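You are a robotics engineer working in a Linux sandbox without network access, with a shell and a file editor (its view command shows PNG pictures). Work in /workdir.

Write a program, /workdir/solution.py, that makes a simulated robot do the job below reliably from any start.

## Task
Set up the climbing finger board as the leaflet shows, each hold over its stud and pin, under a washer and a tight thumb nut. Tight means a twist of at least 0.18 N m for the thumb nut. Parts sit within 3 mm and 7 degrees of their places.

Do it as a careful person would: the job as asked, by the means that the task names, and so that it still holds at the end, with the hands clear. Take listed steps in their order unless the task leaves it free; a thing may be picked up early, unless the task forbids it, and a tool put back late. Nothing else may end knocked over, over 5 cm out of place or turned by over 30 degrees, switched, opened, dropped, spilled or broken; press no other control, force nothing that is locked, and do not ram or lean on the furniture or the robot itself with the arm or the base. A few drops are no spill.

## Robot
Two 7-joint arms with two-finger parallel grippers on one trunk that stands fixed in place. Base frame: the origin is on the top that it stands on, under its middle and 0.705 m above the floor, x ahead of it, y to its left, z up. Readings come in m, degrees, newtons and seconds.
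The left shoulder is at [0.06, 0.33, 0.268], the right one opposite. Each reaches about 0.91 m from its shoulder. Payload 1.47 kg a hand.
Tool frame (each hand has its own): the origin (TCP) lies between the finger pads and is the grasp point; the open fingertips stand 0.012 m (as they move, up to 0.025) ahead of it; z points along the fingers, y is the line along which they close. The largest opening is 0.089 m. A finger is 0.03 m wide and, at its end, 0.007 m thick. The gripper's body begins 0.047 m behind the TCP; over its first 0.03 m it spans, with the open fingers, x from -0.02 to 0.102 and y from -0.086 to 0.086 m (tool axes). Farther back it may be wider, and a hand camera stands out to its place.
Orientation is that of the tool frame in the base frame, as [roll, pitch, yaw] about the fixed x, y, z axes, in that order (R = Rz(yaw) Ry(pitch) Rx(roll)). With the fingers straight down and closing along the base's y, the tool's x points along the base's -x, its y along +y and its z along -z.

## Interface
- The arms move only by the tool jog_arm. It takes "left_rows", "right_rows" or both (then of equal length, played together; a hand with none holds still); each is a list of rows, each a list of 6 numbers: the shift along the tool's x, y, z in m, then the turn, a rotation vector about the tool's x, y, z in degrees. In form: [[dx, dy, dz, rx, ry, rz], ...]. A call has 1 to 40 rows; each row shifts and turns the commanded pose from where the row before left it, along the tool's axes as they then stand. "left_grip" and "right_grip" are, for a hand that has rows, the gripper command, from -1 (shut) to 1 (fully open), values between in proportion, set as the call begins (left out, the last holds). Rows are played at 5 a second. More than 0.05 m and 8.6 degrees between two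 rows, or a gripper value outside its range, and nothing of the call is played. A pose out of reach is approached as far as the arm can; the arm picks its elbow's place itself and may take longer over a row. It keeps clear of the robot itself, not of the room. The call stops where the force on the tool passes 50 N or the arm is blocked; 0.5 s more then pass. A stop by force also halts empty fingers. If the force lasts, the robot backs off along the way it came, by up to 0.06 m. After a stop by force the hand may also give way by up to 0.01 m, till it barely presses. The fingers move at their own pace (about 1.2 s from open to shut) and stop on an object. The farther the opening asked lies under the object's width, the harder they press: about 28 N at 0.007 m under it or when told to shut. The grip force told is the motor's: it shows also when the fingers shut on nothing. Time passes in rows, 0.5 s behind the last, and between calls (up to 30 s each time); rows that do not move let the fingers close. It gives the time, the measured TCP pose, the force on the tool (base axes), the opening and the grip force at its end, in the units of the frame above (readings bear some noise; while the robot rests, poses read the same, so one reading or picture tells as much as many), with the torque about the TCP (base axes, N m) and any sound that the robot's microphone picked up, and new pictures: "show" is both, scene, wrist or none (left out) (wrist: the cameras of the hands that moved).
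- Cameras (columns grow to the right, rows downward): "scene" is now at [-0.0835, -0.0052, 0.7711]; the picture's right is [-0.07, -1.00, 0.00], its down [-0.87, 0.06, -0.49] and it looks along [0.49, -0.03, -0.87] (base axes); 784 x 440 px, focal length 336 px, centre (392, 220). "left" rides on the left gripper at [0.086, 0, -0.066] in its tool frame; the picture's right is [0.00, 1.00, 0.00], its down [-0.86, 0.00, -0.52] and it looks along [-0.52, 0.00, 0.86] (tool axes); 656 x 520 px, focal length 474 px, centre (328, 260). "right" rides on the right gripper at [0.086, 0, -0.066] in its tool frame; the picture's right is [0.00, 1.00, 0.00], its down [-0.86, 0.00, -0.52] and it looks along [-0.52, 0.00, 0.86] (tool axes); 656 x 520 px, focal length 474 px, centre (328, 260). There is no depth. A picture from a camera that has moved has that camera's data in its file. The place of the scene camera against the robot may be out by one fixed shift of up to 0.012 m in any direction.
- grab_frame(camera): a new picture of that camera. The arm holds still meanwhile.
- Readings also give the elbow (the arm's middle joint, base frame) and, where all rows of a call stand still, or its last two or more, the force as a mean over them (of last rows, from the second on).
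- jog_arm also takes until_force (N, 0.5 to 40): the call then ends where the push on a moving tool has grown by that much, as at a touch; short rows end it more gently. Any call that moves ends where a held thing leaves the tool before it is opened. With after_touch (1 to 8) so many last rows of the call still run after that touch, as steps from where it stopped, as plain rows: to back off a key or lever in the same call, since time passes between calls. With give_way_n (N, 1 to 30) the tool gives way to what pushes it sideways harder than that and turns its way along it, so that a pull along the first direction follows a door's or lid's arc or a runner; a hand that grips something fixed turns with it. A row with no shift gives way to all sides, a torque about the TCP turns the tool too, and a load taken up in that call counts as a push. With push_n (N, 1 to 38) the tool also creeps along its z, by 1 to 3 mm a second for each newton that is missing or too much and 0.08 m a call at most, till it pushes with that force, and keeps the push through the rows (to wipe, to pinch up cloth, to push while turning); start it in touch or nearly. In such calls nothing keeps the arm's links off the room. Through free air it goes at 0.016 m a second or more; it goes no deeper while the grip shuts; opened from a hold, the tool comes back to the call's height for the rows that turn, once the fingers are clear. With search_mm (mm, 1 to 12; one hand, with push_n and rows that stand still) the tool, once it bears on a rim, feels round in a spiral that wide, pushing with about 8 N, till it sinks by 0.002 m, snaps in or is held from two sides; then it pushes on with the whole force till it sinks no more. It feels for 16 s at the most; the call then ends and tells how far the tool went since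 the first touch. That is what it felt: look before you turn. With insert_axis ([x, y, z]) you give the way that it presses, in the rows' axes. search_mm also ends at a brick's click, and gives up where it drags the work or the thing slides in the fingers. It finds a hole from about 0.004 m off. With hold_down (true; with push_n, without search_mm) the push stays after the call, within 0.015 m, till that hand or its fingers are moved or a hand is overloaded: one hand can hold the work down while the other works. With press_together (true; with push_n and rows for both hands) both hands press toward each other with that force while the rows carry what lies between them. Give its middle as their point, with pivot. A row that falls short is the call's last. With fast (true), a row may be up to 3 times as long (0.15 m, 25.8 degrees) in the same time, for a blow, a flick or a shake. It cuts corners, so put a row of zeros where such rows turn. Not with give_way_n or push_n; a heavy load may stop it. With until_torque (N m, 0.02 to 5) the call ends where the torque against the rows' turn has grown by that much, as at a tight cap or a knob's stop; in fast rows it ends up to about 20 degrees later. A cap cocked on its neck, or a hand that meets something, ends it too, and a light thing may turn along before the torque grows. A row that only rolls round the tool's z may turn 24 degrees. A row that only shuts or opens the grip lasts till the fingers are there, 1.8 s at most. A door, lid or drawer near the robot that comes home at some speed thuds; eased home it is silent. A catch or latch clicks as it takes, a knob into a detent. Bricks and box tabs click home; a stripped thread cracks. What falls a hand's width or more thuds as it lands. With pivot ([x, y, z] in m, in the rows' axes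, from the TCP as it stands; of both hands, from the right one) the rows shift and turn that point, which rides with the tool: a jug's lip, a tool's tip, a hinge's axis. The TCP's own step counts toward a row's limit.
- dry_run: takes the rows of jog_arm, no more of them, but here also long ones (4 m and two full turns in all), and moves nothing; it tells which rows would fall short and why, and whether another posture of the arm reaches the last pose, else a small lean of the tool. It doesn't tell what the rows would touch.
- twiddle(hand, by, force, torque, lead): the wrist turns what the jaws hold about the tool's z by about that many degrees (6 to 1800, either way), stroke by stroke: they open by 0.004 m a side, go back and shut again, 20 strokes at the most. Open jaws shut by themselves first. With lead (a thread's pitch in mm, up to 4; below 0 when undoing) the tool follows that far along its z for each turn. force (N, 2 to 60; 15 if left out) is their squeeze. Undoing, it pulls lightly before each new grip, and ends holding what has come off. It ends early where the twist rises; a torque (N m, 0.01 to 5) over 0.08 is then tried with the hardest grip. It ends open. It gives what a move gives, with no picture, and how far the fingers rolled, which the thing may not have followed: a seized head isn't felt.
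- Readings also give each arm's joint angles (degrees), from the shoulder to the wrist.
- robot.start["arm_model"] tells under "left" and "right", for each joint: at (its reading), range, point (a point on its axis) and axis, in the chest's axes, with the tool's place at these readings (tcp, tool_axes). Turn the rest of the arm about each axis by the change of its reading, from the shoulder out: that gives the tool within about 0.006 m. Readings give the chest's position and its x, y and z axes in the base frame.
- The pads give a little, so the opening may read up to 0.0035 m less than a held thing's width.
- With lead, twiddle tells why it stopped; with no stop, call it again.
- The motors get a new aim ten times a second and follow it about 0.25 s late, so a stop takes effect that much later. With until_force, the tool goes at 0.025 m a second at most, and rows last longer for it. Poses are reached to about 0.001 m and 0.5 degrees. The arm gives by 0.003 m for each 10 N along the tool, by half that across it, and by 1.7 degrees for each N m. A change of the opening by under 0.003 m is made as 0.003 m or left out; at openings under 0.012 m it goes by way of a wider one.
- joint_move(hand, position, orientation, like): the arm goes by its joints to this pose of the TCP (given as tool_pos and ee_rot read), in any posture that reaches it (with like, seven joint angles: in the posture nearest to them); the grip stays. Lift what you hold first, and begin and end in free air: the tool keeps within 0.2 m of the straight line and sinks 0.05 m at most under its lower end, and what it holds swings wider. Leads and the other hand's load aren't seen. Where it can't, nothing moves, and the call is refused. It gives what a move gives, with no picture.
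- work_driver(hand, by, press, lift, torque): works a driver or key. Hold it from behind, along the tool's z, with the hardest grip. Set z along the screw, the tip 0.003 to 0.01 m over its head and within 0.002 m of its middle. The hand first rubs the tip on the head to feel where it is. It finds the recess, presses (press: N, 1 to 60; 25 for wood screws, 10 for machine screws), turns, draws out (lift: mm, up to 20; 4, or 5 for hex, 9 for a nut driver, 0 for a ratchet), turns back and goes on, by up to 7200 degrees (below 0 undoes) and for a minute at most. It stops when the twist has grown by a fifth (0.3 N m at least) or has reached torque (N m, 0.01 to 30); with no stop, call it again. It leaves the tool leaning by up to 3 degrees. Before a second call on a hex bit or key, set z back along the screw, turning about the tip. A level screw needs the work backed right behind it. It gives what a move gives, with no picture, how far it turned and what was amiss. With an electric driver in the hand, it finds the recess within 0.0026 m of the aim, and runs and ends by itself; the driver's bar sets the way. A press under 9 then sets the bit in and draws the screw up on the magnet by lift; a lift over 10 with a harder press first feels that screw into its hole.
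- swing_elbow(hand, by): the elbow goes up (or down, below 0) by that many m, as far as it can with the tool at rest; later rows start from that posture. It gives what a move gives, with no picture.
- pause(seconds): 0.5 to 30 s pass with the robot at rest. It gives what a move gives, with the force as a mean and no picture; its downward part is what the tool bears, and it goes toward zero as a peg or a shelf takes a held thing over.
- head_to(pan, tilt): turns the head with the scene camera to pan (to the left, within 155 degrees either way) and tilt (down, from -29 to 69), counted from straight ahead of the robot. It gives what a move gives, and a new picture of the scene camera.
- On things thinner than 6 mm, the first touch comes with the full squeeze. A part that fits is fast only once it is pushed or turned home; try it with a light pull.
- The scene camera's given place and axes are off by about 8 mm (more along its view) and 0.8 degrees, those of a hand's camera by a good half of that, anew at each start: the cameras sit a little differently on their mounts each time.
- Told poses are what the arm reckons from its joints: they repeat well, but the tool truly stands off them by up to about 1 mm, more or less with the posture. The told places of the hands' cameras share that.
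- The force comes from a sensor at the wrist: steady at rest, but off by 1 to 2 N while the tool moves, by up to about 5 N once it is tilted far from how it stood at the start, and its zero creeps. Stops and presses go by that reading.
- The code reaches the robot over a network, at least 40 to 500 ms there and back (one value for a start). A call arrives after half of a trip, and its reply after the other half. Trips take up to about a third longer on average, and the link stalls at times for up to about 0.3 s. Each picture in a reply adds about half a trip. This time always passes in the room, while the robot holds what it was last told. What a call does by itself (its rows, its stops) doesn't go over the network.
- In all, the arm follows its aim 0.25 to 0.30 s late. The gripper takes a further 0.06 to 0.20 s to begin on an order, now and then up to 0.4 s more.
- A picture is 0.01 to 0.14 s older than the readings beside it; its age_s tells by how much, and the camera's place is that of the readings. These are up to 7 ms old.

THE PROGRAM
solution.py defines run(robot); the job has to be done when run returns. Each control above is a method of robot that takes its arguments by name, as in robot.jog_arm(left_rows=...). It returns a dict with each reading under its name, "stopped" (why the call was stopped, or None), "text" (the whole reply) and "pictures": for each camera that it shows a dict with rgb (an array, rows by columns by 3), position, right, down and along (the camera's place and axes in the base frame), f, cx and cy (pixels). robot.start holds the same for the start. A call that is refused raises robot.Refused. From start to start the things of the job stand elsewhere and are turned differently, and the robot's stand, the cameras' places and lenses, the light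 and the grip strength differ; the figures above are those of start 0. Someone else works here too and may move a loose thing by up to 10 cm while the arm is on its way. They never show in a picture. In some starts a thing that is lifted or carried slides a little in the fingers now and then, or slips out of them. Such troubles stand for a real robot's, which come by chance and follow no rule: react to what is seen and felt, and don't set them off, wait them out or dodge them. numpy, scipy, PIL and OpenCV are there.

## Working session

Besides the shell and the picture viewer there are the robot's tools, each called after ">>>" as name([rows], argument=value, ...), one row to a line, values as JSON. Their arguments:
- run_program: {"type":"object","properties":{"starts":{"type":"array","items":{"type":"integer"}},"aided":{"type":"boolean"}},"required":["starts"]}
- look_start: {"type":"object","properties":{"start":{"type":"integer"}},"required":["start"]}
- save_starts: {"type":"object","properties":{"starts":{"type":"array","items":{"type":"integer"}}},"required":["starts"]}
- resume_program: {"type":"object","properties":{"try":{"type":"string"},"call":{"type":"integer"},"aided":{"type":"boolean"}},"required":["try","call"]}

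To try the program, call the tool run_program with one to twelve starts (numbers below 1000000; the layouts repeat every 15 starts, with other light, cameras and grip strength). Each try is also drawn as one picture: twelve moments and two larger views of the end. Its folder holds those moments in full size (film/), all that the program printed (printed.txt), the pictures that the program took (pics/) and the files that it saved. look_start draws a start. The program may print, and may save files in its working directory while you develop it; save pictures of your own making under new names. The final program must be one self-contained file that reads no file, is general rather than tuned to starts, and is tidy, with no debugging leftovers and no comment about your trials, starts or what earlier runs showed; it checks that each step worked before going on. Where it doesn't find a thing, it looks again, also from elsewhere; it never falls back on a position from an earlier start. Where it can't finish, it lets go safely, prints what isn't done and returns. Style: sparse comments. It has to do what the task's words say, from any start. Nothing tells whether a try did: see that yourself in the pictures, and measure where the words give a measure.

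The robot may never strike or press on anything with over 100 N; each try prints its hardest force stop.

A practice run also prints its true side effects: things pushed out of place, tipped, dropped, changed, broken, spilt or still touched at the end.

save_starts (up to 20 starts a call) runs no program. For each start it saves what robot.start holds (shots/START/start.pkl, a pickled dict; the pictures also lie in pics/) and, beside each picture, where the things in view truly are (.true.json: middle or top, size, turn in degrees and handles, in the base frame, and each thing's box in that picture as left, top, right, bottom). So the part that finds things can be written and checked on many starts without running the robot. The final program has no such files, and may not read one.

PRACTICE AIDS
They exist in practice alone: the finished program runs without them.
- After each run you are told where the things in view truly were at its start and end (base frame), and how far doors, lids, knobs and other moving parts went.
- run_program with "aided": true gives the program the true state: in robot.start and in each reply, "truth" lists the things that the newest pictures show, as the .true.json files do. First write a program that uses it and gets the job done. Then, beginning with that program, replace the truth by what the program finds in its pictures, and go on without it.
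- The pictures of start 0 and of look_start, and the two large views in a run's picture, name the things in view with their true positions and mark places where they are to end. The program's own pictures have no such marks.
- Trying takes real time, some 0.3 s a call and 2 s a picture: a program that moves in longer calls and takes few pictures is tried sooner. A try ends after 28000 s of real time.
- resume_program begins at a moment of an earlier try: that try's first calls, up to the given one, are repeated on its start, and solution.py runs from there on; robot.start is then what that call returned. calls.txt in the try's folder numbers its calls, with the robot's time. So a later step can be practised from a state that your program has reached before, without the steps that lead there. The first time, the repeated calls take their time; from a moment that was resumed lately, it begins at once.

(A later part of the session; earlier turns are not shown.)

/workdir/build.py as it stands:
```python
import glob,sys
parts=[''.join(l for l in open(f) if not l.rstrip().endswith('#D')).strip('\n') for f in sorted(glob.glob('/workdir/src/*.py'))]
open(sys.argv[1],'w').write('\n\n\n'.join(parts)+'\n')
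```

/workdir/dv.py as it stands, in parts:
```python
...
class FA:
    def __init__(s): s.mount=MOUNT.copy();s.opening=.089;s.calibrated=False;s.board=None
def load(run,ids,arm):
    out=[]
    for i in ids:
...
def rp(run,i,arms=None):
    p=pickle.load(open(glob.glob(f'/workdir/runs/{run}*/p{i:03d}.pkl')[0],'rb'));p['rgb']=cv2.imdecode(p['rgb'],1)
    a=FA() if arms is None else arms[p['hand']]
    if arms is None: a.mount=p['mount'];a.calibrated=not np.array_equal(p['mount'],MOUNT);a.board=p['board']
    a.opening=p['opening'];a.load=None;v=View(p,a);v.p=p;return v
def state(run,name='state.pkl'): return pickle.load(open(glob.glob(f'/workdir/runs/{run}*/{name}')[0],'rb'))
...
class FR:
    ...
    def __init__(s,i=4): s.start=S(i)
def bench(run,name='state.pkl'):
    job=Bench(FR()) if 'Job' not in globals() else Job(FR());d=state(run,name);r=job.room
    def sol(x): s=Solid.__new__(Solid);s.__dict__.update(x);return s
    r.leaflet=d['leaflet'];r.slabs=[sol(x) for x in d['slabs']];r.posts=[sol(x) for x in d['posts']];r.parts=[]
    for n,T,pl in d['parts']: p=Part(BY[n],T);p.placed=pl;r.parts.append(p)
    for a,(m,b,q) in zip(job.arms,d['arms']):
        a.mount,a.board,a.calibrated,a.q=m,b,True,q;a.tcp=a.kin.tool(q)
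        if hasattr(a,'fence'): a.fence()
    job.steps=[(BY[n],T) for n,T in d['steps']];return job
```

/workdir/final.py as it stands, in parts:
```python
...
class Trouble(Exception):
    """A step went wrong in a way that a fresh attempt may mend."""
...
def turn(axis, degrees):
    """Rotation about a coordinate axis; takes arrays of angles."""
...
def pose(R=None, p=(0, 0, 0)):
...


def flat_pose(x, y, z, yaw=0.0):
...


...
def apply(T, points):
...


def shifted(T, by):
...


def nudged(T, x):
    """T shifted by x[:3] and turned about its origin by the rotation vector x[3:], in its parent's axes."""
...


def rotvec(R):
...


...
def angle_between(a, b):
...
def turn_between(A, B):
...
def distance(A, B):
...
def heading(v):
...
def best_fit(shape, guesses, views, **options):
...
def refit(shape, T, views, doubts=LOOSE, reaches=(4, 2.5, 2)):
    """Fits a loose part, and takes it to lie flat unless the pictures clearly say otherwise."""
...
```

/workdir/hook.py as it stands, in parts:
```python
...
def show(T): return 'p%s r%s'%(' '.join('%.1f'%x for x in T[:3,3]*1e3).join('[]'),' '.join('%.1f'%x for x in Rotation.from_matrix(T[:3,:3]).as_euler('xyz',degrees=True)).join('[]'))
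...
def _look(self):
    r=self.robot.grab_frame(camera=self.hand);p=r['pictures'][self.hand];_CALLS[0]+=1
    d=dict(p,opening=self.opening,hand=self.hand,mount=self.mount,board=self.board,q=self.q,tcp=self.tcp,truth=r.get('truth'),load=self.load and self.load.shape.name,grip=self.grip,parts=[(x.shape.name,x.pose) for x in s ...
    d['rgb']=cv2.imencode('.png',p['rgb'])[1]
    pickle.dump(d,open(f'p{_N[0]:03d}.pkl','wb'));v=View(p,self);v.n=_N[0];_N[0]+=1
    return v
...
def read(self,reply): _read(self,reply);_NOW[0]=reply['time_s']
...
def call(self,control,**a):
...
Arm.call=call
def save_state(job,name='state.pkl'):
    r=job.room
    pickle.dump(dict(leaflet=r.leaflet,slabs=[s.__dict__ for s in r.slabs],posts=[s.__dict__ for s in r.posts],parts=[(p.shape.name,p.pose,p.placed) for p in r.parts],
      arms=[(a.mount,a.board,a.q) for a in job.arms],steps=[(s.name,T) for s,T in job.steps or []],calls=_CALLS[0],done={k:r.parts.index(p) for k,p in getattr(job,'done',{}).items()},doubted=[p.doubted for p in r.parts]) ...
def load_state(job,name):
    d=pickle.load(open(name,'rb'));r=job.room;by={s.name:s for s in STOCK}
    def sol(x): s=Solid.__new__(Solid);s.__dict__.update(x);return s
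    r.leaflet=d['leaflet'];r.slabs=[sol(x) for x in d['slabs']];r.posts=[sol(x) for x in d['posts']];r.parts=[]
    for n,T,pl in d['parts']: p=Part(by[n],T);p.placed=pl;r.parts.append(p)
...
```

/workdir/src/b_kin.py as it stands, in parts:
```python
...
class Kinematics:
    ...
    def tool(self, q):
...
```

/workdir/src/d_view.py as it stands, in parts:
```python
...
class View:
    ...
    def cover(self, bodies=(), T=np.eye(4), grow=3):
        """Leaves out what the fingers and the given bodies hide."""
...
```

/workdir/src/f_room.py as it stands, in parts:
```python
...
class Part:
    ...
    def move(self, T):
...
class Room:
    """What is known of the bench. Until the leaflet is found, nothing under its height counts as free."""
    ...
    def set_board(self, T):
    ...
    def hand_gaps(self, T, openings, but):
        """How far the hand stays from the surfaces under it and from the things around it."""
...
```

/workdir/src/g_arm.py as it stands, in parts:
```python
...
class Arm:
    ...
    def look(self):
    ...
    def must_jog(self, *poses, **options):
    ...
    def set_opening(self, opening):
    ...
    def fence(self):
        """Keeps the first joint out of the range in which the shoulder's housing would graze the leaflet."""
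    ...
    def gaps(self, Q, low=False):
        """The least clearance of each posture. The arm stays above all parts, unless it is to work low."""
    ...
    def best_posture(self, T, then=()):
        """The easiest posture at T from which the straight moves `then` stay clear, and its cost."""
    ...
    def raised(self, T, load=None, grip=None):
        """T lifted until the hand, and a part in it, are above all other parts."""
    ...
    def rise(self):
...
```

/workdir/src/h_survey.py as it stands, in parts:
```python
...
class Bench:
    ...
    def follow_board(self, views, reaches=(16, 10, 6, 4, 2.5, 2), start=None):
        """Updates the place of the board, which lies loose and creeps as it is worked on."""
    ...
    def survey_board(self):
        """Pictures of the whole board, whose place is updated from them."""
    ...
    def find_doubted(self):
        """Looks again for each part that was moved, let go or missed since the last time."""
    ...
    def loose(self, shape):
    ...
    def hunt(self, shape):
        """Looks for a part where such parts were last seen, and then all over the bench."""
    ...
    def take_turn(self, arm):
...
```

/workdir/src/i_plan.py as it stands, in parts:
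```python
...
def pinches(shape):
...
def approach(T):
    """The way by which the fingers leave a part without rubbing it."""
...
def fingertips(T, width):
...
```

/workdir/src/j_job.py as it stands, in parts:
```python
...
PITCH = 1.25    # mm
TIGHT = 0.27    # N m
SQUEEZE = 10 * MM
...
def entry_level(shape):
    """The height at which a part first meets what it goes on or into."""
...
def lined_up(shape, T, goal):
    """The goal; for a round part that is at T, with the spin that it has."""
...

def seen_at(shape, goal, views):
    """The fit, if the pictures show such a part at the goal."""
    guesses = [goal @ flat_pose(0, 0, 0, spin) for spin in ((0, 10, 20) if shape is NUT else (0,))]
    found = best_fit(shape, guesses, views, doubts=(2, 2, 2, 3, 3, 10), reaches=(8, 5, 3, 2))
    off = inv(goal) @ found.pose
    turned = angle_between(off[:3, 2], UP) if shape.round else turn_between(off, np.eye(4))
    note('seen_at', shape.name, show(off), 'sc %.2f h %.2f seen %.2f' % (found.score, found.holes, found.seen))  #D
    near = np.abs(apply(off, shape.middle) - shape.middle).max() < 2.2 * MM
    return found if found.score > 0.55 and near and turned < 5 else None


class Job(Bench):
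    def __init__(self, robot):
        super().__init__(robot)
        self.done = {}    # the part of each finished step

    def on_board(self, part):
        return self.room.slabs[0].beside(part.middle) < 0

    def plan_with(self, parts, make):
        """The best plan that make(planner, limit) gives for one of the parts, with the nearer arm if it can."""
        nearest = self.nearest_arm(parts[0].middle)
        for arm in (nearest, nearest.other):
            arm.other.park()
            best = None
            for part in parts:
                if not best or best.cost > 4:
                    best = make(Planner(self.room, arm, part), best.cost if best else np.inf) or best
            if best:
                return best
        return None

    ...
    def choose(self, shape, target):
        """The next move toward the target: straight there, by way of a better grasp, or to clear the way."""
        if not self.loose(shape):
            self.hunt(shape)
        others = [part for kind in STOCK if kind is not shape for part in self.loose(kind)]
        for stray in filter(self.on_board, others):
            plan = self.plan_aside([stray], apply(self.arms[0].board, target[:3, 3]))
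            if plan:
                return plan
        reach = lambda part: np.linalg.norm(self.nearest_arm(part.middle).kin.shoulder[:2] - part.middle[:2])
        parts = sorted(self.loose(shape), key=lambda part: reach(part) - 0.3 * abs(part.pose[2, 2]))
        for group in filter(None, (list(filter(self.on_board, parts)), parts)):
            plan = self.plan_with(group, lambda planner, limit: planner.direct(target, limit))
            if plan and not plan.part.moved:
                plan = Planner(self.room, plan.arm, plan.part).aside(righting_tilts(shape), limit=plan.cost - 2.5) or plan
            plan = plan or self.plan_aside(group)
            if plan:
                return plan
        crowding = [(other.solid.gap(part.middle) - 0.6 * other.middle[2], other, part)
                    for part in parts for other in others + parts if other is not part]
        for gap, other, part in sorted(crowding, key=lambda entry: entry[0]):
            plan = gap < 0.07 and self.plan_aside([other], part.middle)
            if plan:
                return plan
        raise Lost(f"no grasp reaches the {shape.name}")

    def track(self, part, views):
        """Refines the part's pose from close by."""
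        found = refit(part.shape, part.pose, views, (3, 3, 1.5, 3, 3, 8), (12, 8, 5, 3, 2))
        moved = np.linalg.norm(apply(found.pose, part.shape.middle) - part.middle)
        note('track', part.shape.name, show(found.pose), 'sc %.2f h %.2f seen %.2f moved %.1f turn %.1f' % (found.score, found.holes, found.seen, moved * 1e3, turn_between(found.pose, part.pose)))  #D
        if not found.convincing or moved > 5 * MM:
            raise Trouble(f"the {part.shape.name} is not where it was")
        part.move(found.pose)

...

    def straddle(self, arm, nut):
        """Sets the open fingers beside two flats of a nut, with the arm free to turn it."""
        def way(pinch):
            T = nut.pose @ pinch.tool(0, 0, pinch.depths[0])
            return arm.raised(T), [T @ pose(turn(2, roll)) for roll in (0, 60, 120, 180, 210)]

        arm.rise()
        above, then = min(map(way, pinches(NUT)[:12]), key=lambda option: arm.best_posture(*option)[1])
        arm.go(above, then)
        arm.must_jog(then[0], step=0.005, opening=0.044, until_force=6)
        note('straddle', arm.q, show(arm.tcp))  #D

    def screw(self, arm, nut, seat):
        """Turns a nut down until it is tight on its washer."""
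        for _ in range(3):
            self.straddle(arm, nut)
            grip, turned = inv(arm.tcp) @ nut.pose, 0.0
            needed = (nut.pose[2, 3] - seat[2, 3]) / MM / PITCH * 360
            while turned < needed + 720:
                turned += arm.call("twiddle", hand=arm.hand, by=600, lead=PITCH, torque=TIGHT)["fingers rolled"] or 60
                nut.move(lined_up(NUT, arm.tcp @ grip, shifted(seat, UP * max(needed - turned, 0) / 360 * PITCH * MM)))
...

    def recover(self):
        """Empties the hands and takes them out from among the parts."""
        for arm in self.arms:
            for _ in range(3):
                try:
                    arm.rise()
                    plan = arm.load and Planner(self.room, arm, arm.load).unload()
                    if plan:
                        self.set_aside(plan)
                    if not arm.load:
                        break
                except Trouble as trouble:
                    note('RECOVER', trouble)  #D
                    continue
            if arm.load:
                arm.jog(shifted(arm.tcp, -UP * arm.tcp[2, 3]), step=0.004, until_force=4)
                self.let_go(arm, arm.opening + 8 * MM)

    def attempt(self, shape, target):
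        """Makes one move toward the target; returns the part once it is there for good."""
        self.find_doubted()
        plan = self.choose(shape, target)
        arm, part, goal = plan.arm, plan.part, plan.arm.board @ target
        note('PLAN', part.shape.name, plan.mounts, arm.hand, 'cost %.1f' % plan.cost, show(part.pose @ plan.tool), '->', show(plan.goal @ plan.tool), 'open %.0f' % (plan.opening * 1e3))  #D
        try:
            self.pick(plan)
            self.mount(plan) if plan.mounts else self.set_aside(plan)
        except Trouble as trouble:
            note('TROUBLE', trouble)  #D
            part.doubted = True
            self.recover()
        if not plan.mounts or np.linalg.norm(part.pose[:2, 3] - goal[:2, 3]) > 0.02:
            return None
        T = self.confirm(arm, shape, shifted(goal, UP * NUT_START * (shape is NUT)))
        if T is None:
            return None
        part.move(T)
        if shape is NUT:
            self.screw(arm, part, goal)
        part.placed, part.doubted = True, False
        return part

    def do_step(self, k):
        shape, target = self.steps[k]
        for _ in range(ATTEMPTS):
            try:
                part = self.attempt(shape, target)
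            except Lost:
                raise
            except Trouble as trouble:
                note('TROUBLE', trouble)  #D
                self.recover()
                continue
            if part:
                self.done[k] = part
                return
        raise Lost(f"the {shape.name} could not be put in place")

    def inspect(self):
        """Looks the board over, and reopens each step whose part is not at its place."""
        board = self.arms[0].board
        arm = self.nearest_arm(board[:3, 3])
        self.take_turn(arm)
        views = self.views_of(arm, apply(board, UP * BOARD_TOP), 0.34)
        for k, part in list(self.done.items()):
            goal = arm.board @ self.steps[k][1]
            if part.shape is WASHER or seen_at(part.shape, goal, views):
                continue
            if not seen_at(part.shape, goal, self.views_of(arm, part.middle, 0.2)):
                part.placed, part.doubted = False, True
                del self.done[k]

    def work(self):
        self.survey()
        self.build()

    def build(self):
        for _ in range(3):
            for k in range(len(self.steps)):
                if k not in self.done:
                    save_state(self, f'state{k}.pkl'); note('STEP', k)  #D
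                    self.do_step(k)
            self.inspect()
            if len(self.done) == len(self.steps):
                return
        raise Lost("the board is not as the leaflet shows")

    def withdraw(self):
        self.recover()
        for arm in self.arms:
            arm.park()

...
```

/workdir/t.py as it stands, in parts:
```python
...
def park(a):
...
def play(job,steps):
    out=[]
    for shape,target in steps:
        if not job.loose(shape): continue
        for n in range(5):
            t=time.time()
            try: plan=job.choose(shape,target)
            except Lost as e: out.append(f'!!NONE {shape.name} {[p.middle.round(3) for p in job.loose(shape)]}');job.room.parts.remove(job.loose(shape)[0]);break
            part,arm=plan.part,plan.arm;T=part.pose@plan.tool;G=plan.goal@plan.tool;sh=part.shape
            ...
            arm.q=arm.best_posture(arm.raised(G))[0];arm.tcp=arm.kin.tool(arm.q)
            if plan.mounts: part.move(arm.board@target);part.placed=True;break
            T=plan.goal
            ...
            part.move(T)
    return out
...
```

```bash
cd /workdir && python - <<'E'
s=open('src/j_job.py').read()
def between(a,b): return s[s.index(a):s.index(b)]
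s=s.replace(between('def seen_at(','class Job(Bench)'),'''def sits_at(shape, T, goal):
    """Whether a part at T is at the goal; a nut may be anywhere on its thread."""
    off = inv(goal) @ T
    turned = angle_between(off[:3, 2], UP) if shape.round else turn_between(off, np.eye(4))
    if shape.reversible:
        turned = min(turned, 180 - turned)
    x, y, z = apply(off, shape.middle) - shape.middle
    return turned < 6 and np.hypot(x, y) < 2.7 * MM and -2.5 * MM < z < 2.5 * MM + NUT_START * (shape is NUT)


def seen_at(shape, goal, views):
    """The part's pose, if the pictures show such a part at the goal."""
    guesses = [goal @ flat_pose(0, 0, 0, spin) for spin in ((0, 10, 20) if shape is NUT else (0,))]
    found = best_fit(shape, guesses, views, doubts=(2, 2, 2, 3, 3, 10), reaches=(8, 5, 3, 2))
    note('seen_at', shape.name, show(inv(goal) @ found.pose), 'sc %.2f h %.2f seen %.2f' % (found.score, found.holes, found.seen))  #D
    near = np.abs(apply(found.pose, shape.middle) - apply(goal, shape.middle))[2] < 2.5 * MM
    return found.pose if found.score > 0.5 and near and sits_at(shape, found.pose, goal) else None


''')
s=s.replace(between('    def on_board(self','    def plan_with'),'''    def on_board(self, part):
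        return self.room.on_board(part.middle)

''')
s=s.replace('''        if not self.loose(shape):
            self.hunt(shape)
        others =''','''        others =''').replace('apply(self.arms[0].board, target[:3, 3])','apply(self.room.board, target[:3, 3])')
s=s.replace('''key=lambda part: reach(part) - 0.3 * abs(part.pose[2, 2]))''','''key=lambda part: reach(part) - 0.3 * abs(part.pose[2, 2]) + 0.1 * len(part.failures))''').replace('''        parts = sorted(self.loose(shape), key=''','''        parts = sorted(self.loose(shape),
                       key=''')
s=s.replace(between('    def track(self','    def straddle'),'''    def look_past_pegs(self, arm):
        """A picture without the places where a peg in the board could be taken for the one that is handled."""
        view = arm.look()
        for part in self.room.parts:
            if part.placed and part.shape is PEG:
                view.cover(PEG.bodies, part.pose)
        return view

    def track(self, part, views):
        """Refines the part's pose from close by, and checks that the last picture still shows it there."""
        shape = part.shape
        found = refit(shape, part.pose, views, (3, 3, 0.6, 6, 6, 8), (12, 8, 5, 3, 2))
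        last = fit(shape, found.pose, views[-1:], (0.5, 0.5, 0.5, 2, 2, 2), reaches=(3, 2))
        moved = np.linalg.norm(apply(found.pose, shape.middle) - part.middle)
        note('track', part.shape.name, show(found.pose), 'sc %.2f h %.2f seen %.2f last %.2f moved %.1f turn %.1f' % (found.score, found.holes, found.seen, last.score, moved * 1e3, turn_between(found.pose, part.pose)))  #D
        if last.score < 0.33 or moved > (5 if found.convincing else 2.5) * MM:
            raise Trouble(f"the {shape.name} is not where it was")
        part.move(found.pose)

    def pick(self, plan):
        arm, part = plan.arm, plan.part
        self.take_turn(arm)
        T = part.pose @ plan.tool
        arm.go(arm.raised(T), [T])
        views = [arm.look()]
        self.track(part, views)
        T = part.pose @ plan.tool
        top = apply(part.pose, part.shape.points)[:, 2].max()
        near = shifted(T, approach(T) * (top + 6 * MM - fingertips(T, plan.width)[:, 2].min()))
        arm.must_jog(near, step=0.005, opening=plan.opening, until_force=6)
        self.track(part, views + [arm.look()])
        T, unloaded = part.pose @ plan.tool, arm.force
        way = approach(T) * distance(T, near)
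        arm.must_jog(shifted(T, way), T, step=0.003, until_force=6)
        arm.set_opening(plan.width - SQUEEZE)
        note('closed %.1f of %.1f' % (arm.opening * 1e3, plan.width * 1e3), 'F', arm.force, show(inv(T) @ arm.tcp))  #D
        if not -5 * MM < arm.opening - plan.width < 3 * MM:
            arm.set_opening(plan.opening)
            raise Trouble(f"the fingers missed the {part.shape.name}")
        gripped = arm.tcp
        arm.load, arm.grip = part, pose(p=(inv(gripped) @ T)[:3, 3] * (1, 0, 1)) @ inv(plan.tool)
        for _ in range(3):
            if arm.jog(shifted(gripped, way), step=0.003, until_force=6) or unloaded[2] - arm.force[2] > 3:
                break
        note('lifted', arm.force - unloaded)  #D
        if unloaded[2] - arm.force[2] > 3 or distance(arm.tcp, gripped) < 5 * MM:
            arm.jog(gripped, step=0.003)
            self.let_go(arm, plan.opening)
            raise Trouble(f"the {part.shape.name} does not come free")
        arm.rise()

    def sight_load(self, arm, view):
        """Sees how the part sits in the fingers, where it may have slid, most likely downward."""
        shape, up, across = arm.load.shape, approach(arm.tcp), arm.tcp[:3, 1]
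        axes, spin = np.c_[np.cross(across, up), across, up], 1 if shape.round else 4
        held, back = arm.tcp @ arm.grip @ pose(p=shape.middle), pose(p=-shape.middle)
        slides = [nudged(held, np.r_[axes @ (x, 0, z) * MM, across * np.radians(tilt)]) @ back
                  for x, z in ((0, 0), (0, -3), (0, -7), (-5, 0), (5, 0)) for tilt in (-12, 0, 12)]
        fits = [fit(shape, held @ back, [view], (1, 0.4, 0.5, 1, 3, spin), axes)]
        fits += [fit(shape, T, [view], (1, 0.4, 1.5, 1.5, 8, spin), axes) for T in slides]

        def belief(found):
            x, _, z = (apply(found.pose, shape.middle) - held[:3, 3]) @ axes / MM
            return found.merit - 0.03 * abs(x) - max(0.04 * z, -0.012 * z) - 0.003 * turn_between(found.pose, held)

        found = max(fits, key=lambda f: belief(f) + 0.03 * (f is fits[0]))
        for f in {fits[0]: 0, found: 0}: note('in hand', shape.name, (apply(f.pose, shape.middle) - held[:3, 3]) @ axes * 1e3, np.degrees(rotvec(f.pose[:3, :3] @ held[:3, :3].T)) @ axes, 'sc %.2f h %.2f seen %.2f open %.1f' % (f.score, f.holes, f.seen, arm.opening * 1e3))  #D
        if found.convincing or found is fits[0] and found.score > 0.4:
            arm.grip = inv(arm.tcp) @ found.pose
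        arm.load.move(arm.tcp @ arm.grip)

    def tool_for(self, arm, goal, above=0.0):
        return shifted(lined_up(arm.load.shape, arm.tcp @ arm.grip, goal), UP * above) @ inv(arm.grip)

    def bring(self, plan, above):
        """Carries the part to about that height over its goal."""
        arm, T = plan.arm, plan.goal @ plan.tool
        arm.go(arm.raised(T, arm.load, arm.grip), [T])
        if not arm.jog(shifted(T, UP * above), step=0.005, until_force=4):
            arm.must_jog(shifted(arm.tcp, UP * 0.006))

    def let_go(self, arm, opening):
        part, arm.load = arm.load, None
        part.move(arm.tcp @ arm.grip)
        part.doubted = True
        arm.set_opening(opening)
        arm.must_jog(shifted(arm.tcp, approach(arm.tcp) * 0.03), step=0.006)

    def set_aside(self, plan):
        arm = plan.arm
        self.bring(plan, 0.012)
        self.sight_load(arm, arm.look())
        arm.must_jog(self.tool_for(arm, plan.goal, 0.012))
        arm.jog(self.tool_for(arm, plan.goal, -2 * MM), step=0.0012, until_force=3)
        plan.part.moved = True
        self.let_go(arm, plan.release)

    def press_home(self, arm, level):
        """Pushes straight down to the level, again after each touch, so that chamfers guide the part."""
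        washer, left = arm.load.shape is WASHER, np.inf
        for _ in range(5):
            before, left = left, (arm.tcp @ arm.grip)[2, 3] - level
            note('left %.1f' % (left * 1e3), 'F', arm.force, show(arm.tcp @ arm.grip))  #D
            if left < 2 * MM or before - left < 0.3 * MM:
                break
            arm.jog(shifted(arm.tcp, -UP * (left + 2 * MM * (not washer))), step=0.0016, until_force=3 if washer else 6)
        return (arm.tcp @ arm.grip)[2, 3] - level < 3.2 * MM

    def mount(self, plan):
        arm, shape, room = plan.arm, plan.part.shape, self.room
        place = inv(room.board) @ plan.goal
        above = entry_level(shape) - place[2, 3] + 4 * MM
        self.bring(plan, above)
        for aside in (0, 0, 1.6 * MM, -1.6 * MM):
            view = self.look_past_pegs(arm)
            self.sight_load(arm, view)
            self.follow_board([view])
            goal = shifted(room.board @ place, np.cross(arm.tcp[:3, 1], UP) * aside)
            if self.board_doubted:
                raise Trouble("the finger board is not where it was")
            if min(room.hand_gaps(self.tool_for(arm, goal), (arm.opening,), arm.load)) < -1.5 * MM:
                raise Trouble(f"the {shape.name} has slid too far in the fingers")
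            for _ in range(3):
                if distance(arm.tcp, self.tool_for(arm, goal, above)) > 0.4 * MM:
                    arm.must_jog(self.tool_for(arm, goal, above), step=0.002, rest=1)
            note('aimed', show(inv(shifted(goal, UP * above)) @ arm.tcp @ arm.grip))  #D
            start = arm.tcp
            if self.press_home(arm, goal[2, 3]) and (shape is not WASHER or self.still_level(arm)):
                return self.let_go(arm, plan.release)
            arm.must_jog(shifted(arm.tcp, UP * (start[2, 3] - arm.tcp[2, 3])), step=0.004)
        raise Trouble(f"the {shape.name} does not go home")

    def still_level(self, arm):
        """A washer that met the stud with its face has been tipped in the fingers."""
        found = fit(WASHER, arm.tcp @ arm.grip, [arm.look()], (1, 1, 1, 3, 3, 1), reaches=(6, 4, 2.5, 2))
        note('level', show(inv(arm.tcp @ arm.grip) @ found.pose), 'sc %.2f h %.2f' % (found.score, found.holes))  #D
        return found.score > 0.35

    def confirm(self, arm, shape, target):
        """The part's pose if the hand's camera shows it at its place on the board while the hand rises."""
        views = [self.look_past_pegs(arm)]
        arm.rise()
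        views.append(self.look_past_pegs(arm))
        self.follow_board(views)
        return seen_at(shape, self.room.board @ target, views)

''')
s=s.replace(between('    def screw(self','    def recover'),'''    def twist(self, arm, by):
        """Turns the nut between the fingers; returns how far, and whether it stopped at the full torque."""
        rolled = arm.call("twiddle", hand=arm.hand, by=by, lead=PITCH, torque=TIGHT)["fingers rolled"] or 0
        return rolled, "torque asked for" in (arm.stopped or "")

    def screw(self, nut, target):
        """Turns a nut down its stud; returns whether it is tight on its washer."""
        seat = self.room.board @ target
        arm = self.straddle(nut)
        grip, turned, tight = inv(arm.tcp) @ nut.pose, 0.0, False
        needed = (nut.pose[2, 3] - seat[2, 3]) / MM / PITCH * 360
        while not tight and turned < needed + 900:
            rolled, stalled = self.twist(arm, 600)
            turned += max(rolled, 30)
            if stalled:
                rolled, stalled = self.twist(arm, 120)
                turned, tight = turned + rolled, stalled and rolled < 60
            nut.move(lined_up(NUT, arm.tcp @ grip, shifted(seat, UP * max(needed - turned, 0) / 360 * PITCH * MM)))
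            note('turned %.0f of %.0f' % (turned, needed), arm.q, 'gap %.1f' % (arm.gaps(arm.q[None], True)[0] * 1e3), show(arm.tcp))  #D
            if not tight and arm.gaps(arm.q[None], True)[0] < 0.012:
                break
        jammed = tight and turned < needed - 600
        if jammed:
            arm.call("twiddle", hand=arm.hand, by=-max(turned, 90), lead=-PITCH, force=40)
            arm.set_opening(0.044)
        arm.must_jog(shifted(arm.tcp, UP * 0.03), step=0.006)
        seen, again = self.confirm(arm, NUT, target) is not None, nut.tightened
        nut.tightened = tight and not jammed
        return nut.tightened and (seen or again)

''')
s=s.replace(between('    def straddle(','    def twist'),'''    def straddle(self, nut):
        """Sets open fingers beside two flats of a nut, with the arm free to turn it; returns that arm."""
        def way(arm, pinch):
            T = nut.pose @ pinch.tool(0, 0, pinch.depths[0])
            then = [T @ pose(turn(2, roll)) for roll in (0, 60, 120, 180, 210)]
            return arm.best_posture(arm.raised(T), then)[1], then

        arms = sorted(self.arms, key=lambda arm: distance(arm.tcp, nut.pose))
        for arm in arms:
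            arm.other.park()
            arm.rise()
            cost, then = min((way(arm, pinch) for pinch in pinches(NUT)[:12]), key=lambda option: option[0])
            if cost < np.inf:
                arm.go(arm.raised(then[0]), then)
                arm.must_jog(then[0], step=0.005, opening=0.044, until_force=6)
                note('straddle', arm.q, show(arm.tcp))  #D
                return arm
        raise Trouble("no arm can turn the thumb nut")

''')
s=s.replace(between('    def attempt(self','    def do_step'),'''    def fetch(self, shape, target):
        """Makes one move toward the target; returns the part if it is then seen there."""
        plan = self.choose(shape, target)
        arm, part, grasp = plan.arm, plan.part, plan.part.pose @ plan.tool
        note('PLAN', part.shape.name, plan.mounts, arm.hand, 'cost %.1f' % plan.cost, show(grasp), '->', show(plan.goal @ plan.tool), 'open %.0f' % (plan.opening * 1e3))  #D
        try:
            self.pick(plan)
            if not plan.mounts:
                return self.set_aside(plan)
            self.mount(plan)
        except Trouble:
            part.doubted = True
            part.failures.append(grasp)
            raise
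        T = self.confirm(arm, shape, shifted(target, UP * NUT_START * (shape is NUT)))
        if T is None:
            return None
        part.move(T)
        return part

    def attempt(self, shape, target):
        """Returns the part once it is at the target for good."""
        self.find_doubted()
        if not self.loose(shape):
            self.hunt(shape)
        there = [part for part in self.loose(shape) if sits_at(shape, part.pose, self.room.board @ target)]
        part = there[0] if there else self.fetch(shape, target)
        if not part:
            return None
        if shape is NUT:
            part.move(lined_up(NUT, part.pose, flat_pose(*part.pose[:3, 3])))
            part.doubted = True
            if not self.screw(part, target):
                return None
        part.move(lined_up(shape, flat_pose(0, 0, 0, heading(part.pose[:, 0])), self.room.board @ target))
        part.placed, part.doubted = True, False
        return part

''')
s=s.replace(between('    def inspect(self','    def work'),'''    def inspect(self):
        """Looks the board over, and reopens the step of each rung or peg that is not seen at its place."""
        views = self.survey_board()
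        for k, part in list(self.done.items()):
            if (part.shape is PEG or part.shape in RUNGS.values()) and seen_at(part.shape, part.pose, views) is None:
                part.placed, part.doubted = False, True
                del self.done[k]

''')
s=s.replace(between('    def build(self','    def withdraw'),'''    def build(self):
        for last in (False, True):
            for k in range(len(self.steps)):
                if k not in self.done:
                    save_state(self, f'state{k}.pkl'); note('STEP', k)  #D
                    self.do_step(k)
            if not last:
                self.inspect()

''')
open('src/j_job.py','w').write(s)

h=open('hook.py').read()
h=h.replace("mount=self.mount,board=self.board,","mount=self.mount,board=self.room.board,calibrated=self.calibrated,placed=[x.placed for x in self.room.parts],")
h=h[:h.index('def save_state')]+'''def save_state(job,name='state.pkl'):
    r=job.room
    pickle.dump(dict(leaflet=r.leaflet,board=r.board,trays=[(s.name,T) for s,T in r.trays],parts=[(p.shape.name,p.pose,p.placed) for p in r.parts],
      arms=[(a.mount,r.board,a.q) for a in job.arms],steps=[(s.name,T) for s,T in job.steps or []],calls=_CALLS[0],done={k:r.parts.index(p) for k,p in getattr(job,'done',{}).items()},doubted=[p.doubted for p in r.parts]),open(name,'wb'))
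exec(open('/workdir/ldstate.py').read())
def load_state(job,name):
    d=pickle.load(open(name,'rb'));restore(job,d);_CALLS[0]=d['calls'];return d
'''
open('hook.py','w').write(h)
open('ldstate.py','w').write('''def restore(job,d,poses=False):
    r=job.room;by={s.name:s for s in [*STOCK,MAT,TRAY]}
    r.leaflet=d['leaflet'];r.parts=[]
    if 'trays' in d: r.trays=[(by[n],T) for n,T in d['trays']]
    else: r.trays=[(TRAY if any(np.allclose(p['back'],s['back']) for p in d['posts']) else MAT,inv(s['back'])) for s in d['slabs'][1:]]
    r.set_board(d['arms'][0][1])
    for n,T,pl in d['parts']: p=Part(by[n],T);p.placed=pl;r.parts.append(p)
    for a,(m,b,q) in zip(job.arms,d['arms']):
        a.mount,a.calibrated=m,True
        if poses: a.q=q;a.tcp=a.kin.tool(q)
        a.fence()
    job.steps=[(by[n],T) for n,T in d['steps']]
    job.done={k:r.parts[i] for k,i in d.get('done',{}).items()}
    for p,x in zip(r.parts,d.get('doubted',[])): p.doubted=x
''')
d=open('dv.py').read()
d=d.replace("s.calibrated=False;s.board=None","s.calibrated=False;s.room=Room();s.tcp=np.eye(4)")
d=d.replace("a.calibrated=not np.array_equal(p['mount'],MOUNT);a.board=p['board']","a.calibrated=p.get('calibrated',p['board'] is not None);a.room.board=p['board']").replace("a.opening=p['opening'];a.load=None;","a.opening=p['opening'];a.tcp=p['tcp'];a.load=None;")
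d=d[:d.index('def bench(')]+'''exec(open('/workdir/ldstate.py').read())
def note(*a): pass
def bench(run,name='state.pkl'):
    job=Job(FR());restore(job,state(run,name),True);return job
'''
open('dv.py','w').write(d)
t=open('t.py').read().replace('part.move(arm.board@target)','part.move(job.room.board@target)');open('t.py','w').write(t)
E
python build.py /tmp/f.py && python -c "exec(open('/tmp/f.py').read())" && (python t.py 0 2 4 6 8 10 12 14 > /tmp/a.txt 2>&1 & python t.py 1 3 5 7 9 11 13 > /tmp/b.txt 2>&1; wait; cat /tmp/a.txt /tmp/b.txt | cut -c1-620)
```

```text
0 darR 2.8 s10/10 | palR 4.1 8s | redR 1.5 | bluL 2.2 | yelR 4.0 s20/20 9s | greR 1.5 | wL 2.1 | wL 2.4 | wL 3.4 s10/10 3s | wL 3.8 s20/20 | nL 2.0 s5/10 | nL 0.7 | nL 0.8 | nL 8.5 s36/67 | pL 0.8 | pL 0.4 | pL 6.1 s41/50 3s 35
2 darR 1.5 | palR 2.5 3s | redR 1.4 | bluR 2.7 | yelR 3.2 12s | greR 0.7 | wL 2.0 | wL 2.4 2s | wL 3.2 s10/10 3s | wL 3.9 s20/20 2s | nL 0.5 | nL 1.2 | nL 4.0 s19/30 2s | nL 10.1 s26/67 4s | pL 0.8 | pL 0.6 | pL 0.7 34
4 darR 1.4 | palR 2.6 s10/10 | redR 1.5 | bluR 2.6 | yelR 3.1 9s | greR 1.2 | wL 1.9 | wL 2.3 3s | wL 3.2 s10/10 3s | wL 3.9 s20/20 2s | nL 0.9 | nL 1.4 | nL 4.6 s17/30 3s | ASIDE[25. -7.  2.] nL 5.7 s27/20 7s | nR 3.4 s23/67 | pL 0.7 | pL 0.5 | pL 0.7 36
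6 darR 2.7 s10/10 | palR 5.5 13s | redR 1.0 | bluR 1.3 | yelR 3.0 9s | greR 1.2 s12/0 | wL 2.2 3s | wL 2.4 3s | wL 3.4 s10/10 3s | wL 6.5 s40/40 7s | nL 0.7 | nL 0.9 | nL 0.7 | nL 6.2 s17/67 | pL 0.8 | pL 0.6 | pL 1.8 s20/20 45
8 darR 1.4 | palR 3.1 s10/10 4s | redR 1.4 | bluR 2.8 | yelR 3.2 9s | greR 0.8 | wL 2.0 | wL 2.3 | wL 3.2 s10/10 2s | wL 3.7 s20/20 2s | nL 0.8 | nL 0.8 | nL 0.8 | nL 3.7 s15/30 | pL 1.0 | pL 2.2 s15/50 | pL 4.1 s39/50 28
10 darR 2.0 | palR 4.2 s30/30 4s | redR 1.6 | bluR 3.3 s9/0 | yelR 3.2 10s | greR 0.9 | wL 2.2 | wL 3.0 s10/10 | wL 3.5 s10/10 | wL 4.1 s20/20 2s | nL 0.5 | nL 0.8 | nL 0.7 | nL 0.9 | pL 0.5 | pL 0.6 | pL 1.2 s10/10 28
12 darR 3.1 s10/10 | palR 2.4 | redR 1.4 | bluR 2.3 s15/0 | yelR 2.9 8s | greR 1.0 | wL 2.0 | wL 2.2 | wL 2.9 s10/10 2s | wL 3.7 s20/20 3s | nL 0.6 | nL 0.9 | nL 0.8 | nL 3.6 s16/30 | pL 1.0 | pL 0.7 | pL 1.2 s10/10 26
14 darR 3.0 3s | palR 5.4 13s | redR 1.2 | bluR 2.3 | yelR 3.2 7s | greR 0.8 | wL 1.9 | wL 2.3 | wL 3.2 s10/10 | wL 4.7 s20/20 6s | nL 0.5 | nL 0.7 | nL 2.1 s7/20 | nL 1.0 | pL 0.3 | pL 1.7 s20/20 | pL 2.7 s20/20 2s 41
1 darR 1.4 | palR 4.6 11s | redR 1.5 | bluR 2.6 | yelR 3.0 8s | greR 1.0 | wL 2.0 | wL 2.3 2s | wL 3.3 s10/10 4s | ASIDE[24. -8.  1.] pL 2.1 s10/10 13s | wL 4.1 s20/20 2s | nL 0.5 | nL 0.5 | nL 0.8 | nL 0.9 | pR 0.9 | pL 0.6 | pL 3.7 s50/40 49
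3 darR 1.5 | palR 5.0 14s | redR 1.4 | bluR 2.0 | yelR 3.1 6s | greR 1.5 s13/0 | wL 2.0 | wL 2.4 | wL 3.3 s10/10 2s | wL 4.3 s20/20 4s | nL 1.3 | nL 0.7 | nL 0.9 | nL 2.6 s14/0 2s | pL 0.3 | pL 0.7 | pL 1.8 s20/20 39
5 darR 1.4 | palR 2.4 s10/10 | redR 1.2 | bluR 4.3 s30/30 | yelR 3.1 9s | greR 1.8 | wL 2.0 | wL 2.3 | wL 3.2 s10/10 3s | wL 3.8 s20/20 | nL 1.7 | nL 0.8 | nL 3.2 s16/30 | nL 9.4 s50/50 3s | pL 0.9 | pL 0.5 | pL 0.4 30
7 darR 3.7 3s | palR 2.0 | redR 1.0 | bluR 2.1 | yelR 3.0 9s | greR 0.7 | wL 1.9 | wL 2.3 | wL 3.2 s10/10 3s | wL 3.8 s20/20 | nL 0.5 | nL 2.2 s15/0 | nL 2.9 s2/50 | nL 8.2 s26/67 2s | pL 1.0 | pL 0.5 | pL 3.8 s39/50 3s 31
9 darR 3.2 2s | palR 5.3 13s | redR 1.6 | bluR 2.5 | yelR 3.0 9s | greR 1.2 | wL 2.0 | wL 2.3 3s | wL 3.1 s10/10 2s | wL 3.8 s20/20 | nL 0.6 | nL 0.8 | nL 0.9 | nL 4.1 s17/67 | pL 0.9 | pL 2.1 s12/40 | pL 0.4 37
11 darR 2.4 2s | palR 3.0 s10/10 3s | redR 1.4 | bluR 2.5 | yelR 3.0 9s | greR 1.0 | wL 2.2 | wL 2.3 2s | wL 3.4 s10/10 | wL 3.8 s20/20 | nL 1.0 | nL 0.9 | nL 0.8 | nL 4.3 s30/30 | pL 0.5 | pL 0.6 | pL 0.6 27
13 darR 1.4 | palR 5.4 13s | redR 1.4 | bluR 1.7 | greR 1.4 | wL 2.0 | wL 2.4 | wL 3.3 s10/10 2s | wL 4.1 s20/20 3s | nL 1.7 s5/10 | nL 0.6 | nL 0.9 | nL 1.2 | pL 0.4 | pL 4.6 s39/50 3s 29
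```

```bash
cd /workdir && wc -l src/*.py && cat dev.py hook.py build.py && ls runs | tail -20
```

```text
   121 src/a_geom.py
   116 src/b_kin.py
   129 src/c_shapes.py
   140 src/d_view.py
    92 src/e0_fit.py
   225 src/e1_find.py
   188 src/f_room.py
   329 src/g_arm.py
   257 src/h_survey.py
   244 src/i_plan.py
   398 src/j_job.py
  2239 total
import pickle,glob,os
SRC=''.join(open(f).read() for f in sorted(glob.glob('/workdir/src/*.py')))
exec(compile(SRC,'src','exec'))
np.set_printoptions(precision=4,suppress=True,linewidth=170)
from scipy.optimize import least_squares
# development hooks: log calls, save pictures and state
import time as _t
_LOG=open('log.txt','w',buffering=1);_N=[0];_T0=_t.process_time();_CALLS=[0];_NOW=[0]
def note(*a): print(f'[{_CALLS[0]} p{_N[0]} t{_NOW[0]:.0f} c{_t.process_time()-_T0:.0f}]',*a,file=_LOG)
def show(T): return 'p%s r%s'%(' '.join('%.1f'%x for x in T[:3,3]*1e3).join('[]'),' '.join('%.1f'%x for x in Rotation.from_matrix(T[:3,:3]).as_euler('xyz',degrees=True)).join('[]'))
np.set_printoptions(precision=2,suppress=True,linewidth=200)
def _look(self):
    r=self.robot.grab_frame(camera=self.hand);p=r['pictures'][self.hand];_CALLS[0]+=1
    d=dict(p,opening=self.opening,hand=self.hand,mount=self.mount,board=self.room.board,calibrated=self.calibrated,placed=[x.placed for x in self.room.parts],q=self.q,tcp=self.tcp,truth=r.get('truth'),load=self.load and self.load.shape.name,grip=self.grip,parts=[(x.shape.name,x.pose) for x in self.room.parts])
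    d['rgb']=cv2.imencode('.png',p['rgb'])[1]
    pickle.dump(d,open(f'p{_N[0]:03d}.pkl','wb'));v=View(p,self);v.n=_N[0];_N[0]+=1
    return v
Arm.look=_look
_read=Arm.read
def read(self,reply): _read(self,reply);_NOW[0]=reply['time_s']
Arm.read=read
_call=Arm.call
def call(self,control,**a):
    try: reply=_call(self,control,**a);_CALLS[0]+=1
    except Refusal as e: note('REFUSED',e);raise
    except Trouble as e: _CALLS[0]+=1;note('SLIP',control,self.stopped,self.opening,show(self.tcp));raise
    if control=='twiddle':
        if 'fingers rolled' not in reply:
            import re;note('KEYS',list(reply));reply['fingers rolled']=float(re.search(r'fingers rolled: (\S+)',reply['text']).group(1))
    extra=' '.join(l for l in self.text.splitlines() if not l.startswith(('left_','right_','time_s','chest','head pan')))
    if self.stopped or control not in('jog_arm','joint_move') or any(w in extra for w in('leant','heard','sound','short','touch')):
        note('  ',self.hand,control,{k:v for k,v in a.items() if 'rows' not in k and k not in('like','hand','position','orientation')},'|',str(self.stopped)[:100],'|',extra.replace(str(self.stopped),'~')[:200],'F',self.force,'z%.1f'%(self.tcp[2,3]*1e3))
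    return reply
Arm.call=call
def save_state(job,name='state.pkl'):
    r=job.room
    pickle.dump(dict(leaflet=r.leaflet,board=r.board,trays=[(s.name,T) for s,T in r.trays],parts=[(p.shape.name,p.pose,p.placed) for p in r.parts],
      arms=[(a.mount,r.board,a.q) for a in job.arms],steps=[(s.name,T) for s,T in job.steps or []],calls=_CALLS[0],done={k:r.parts.index(p) for k,p in getattr(job,'done',{}).items()},doubted=[p.doubted for p in r.parts]),open(name,'wb'))
exec(open('/workdir/ldstate.py').read())
def load_state(job,name):
    d=pickle.load(open(name,'rb'));restore(job,d);_CALLS[0]=d['calls'];return d
import glob,sys
parts=[''.join(l for l in open(f) if not l.rstrip().endswith('#D')).strip('\n') for f in sorted(glob.glob('/workdir/src/*.py'))]
open(sys.argv[1],'w').write('\n\n\n'.join(parts)+'\n')
013_start11
013_start12
013_start13
013_start14
013_start5
013_start8
013_start9
014_start1
015_start1
016_start15
016_start16
016_start17
016_start18
016_start19
016_start20
016_start21
016_start22
016_start23
016_start24
017_start20
```

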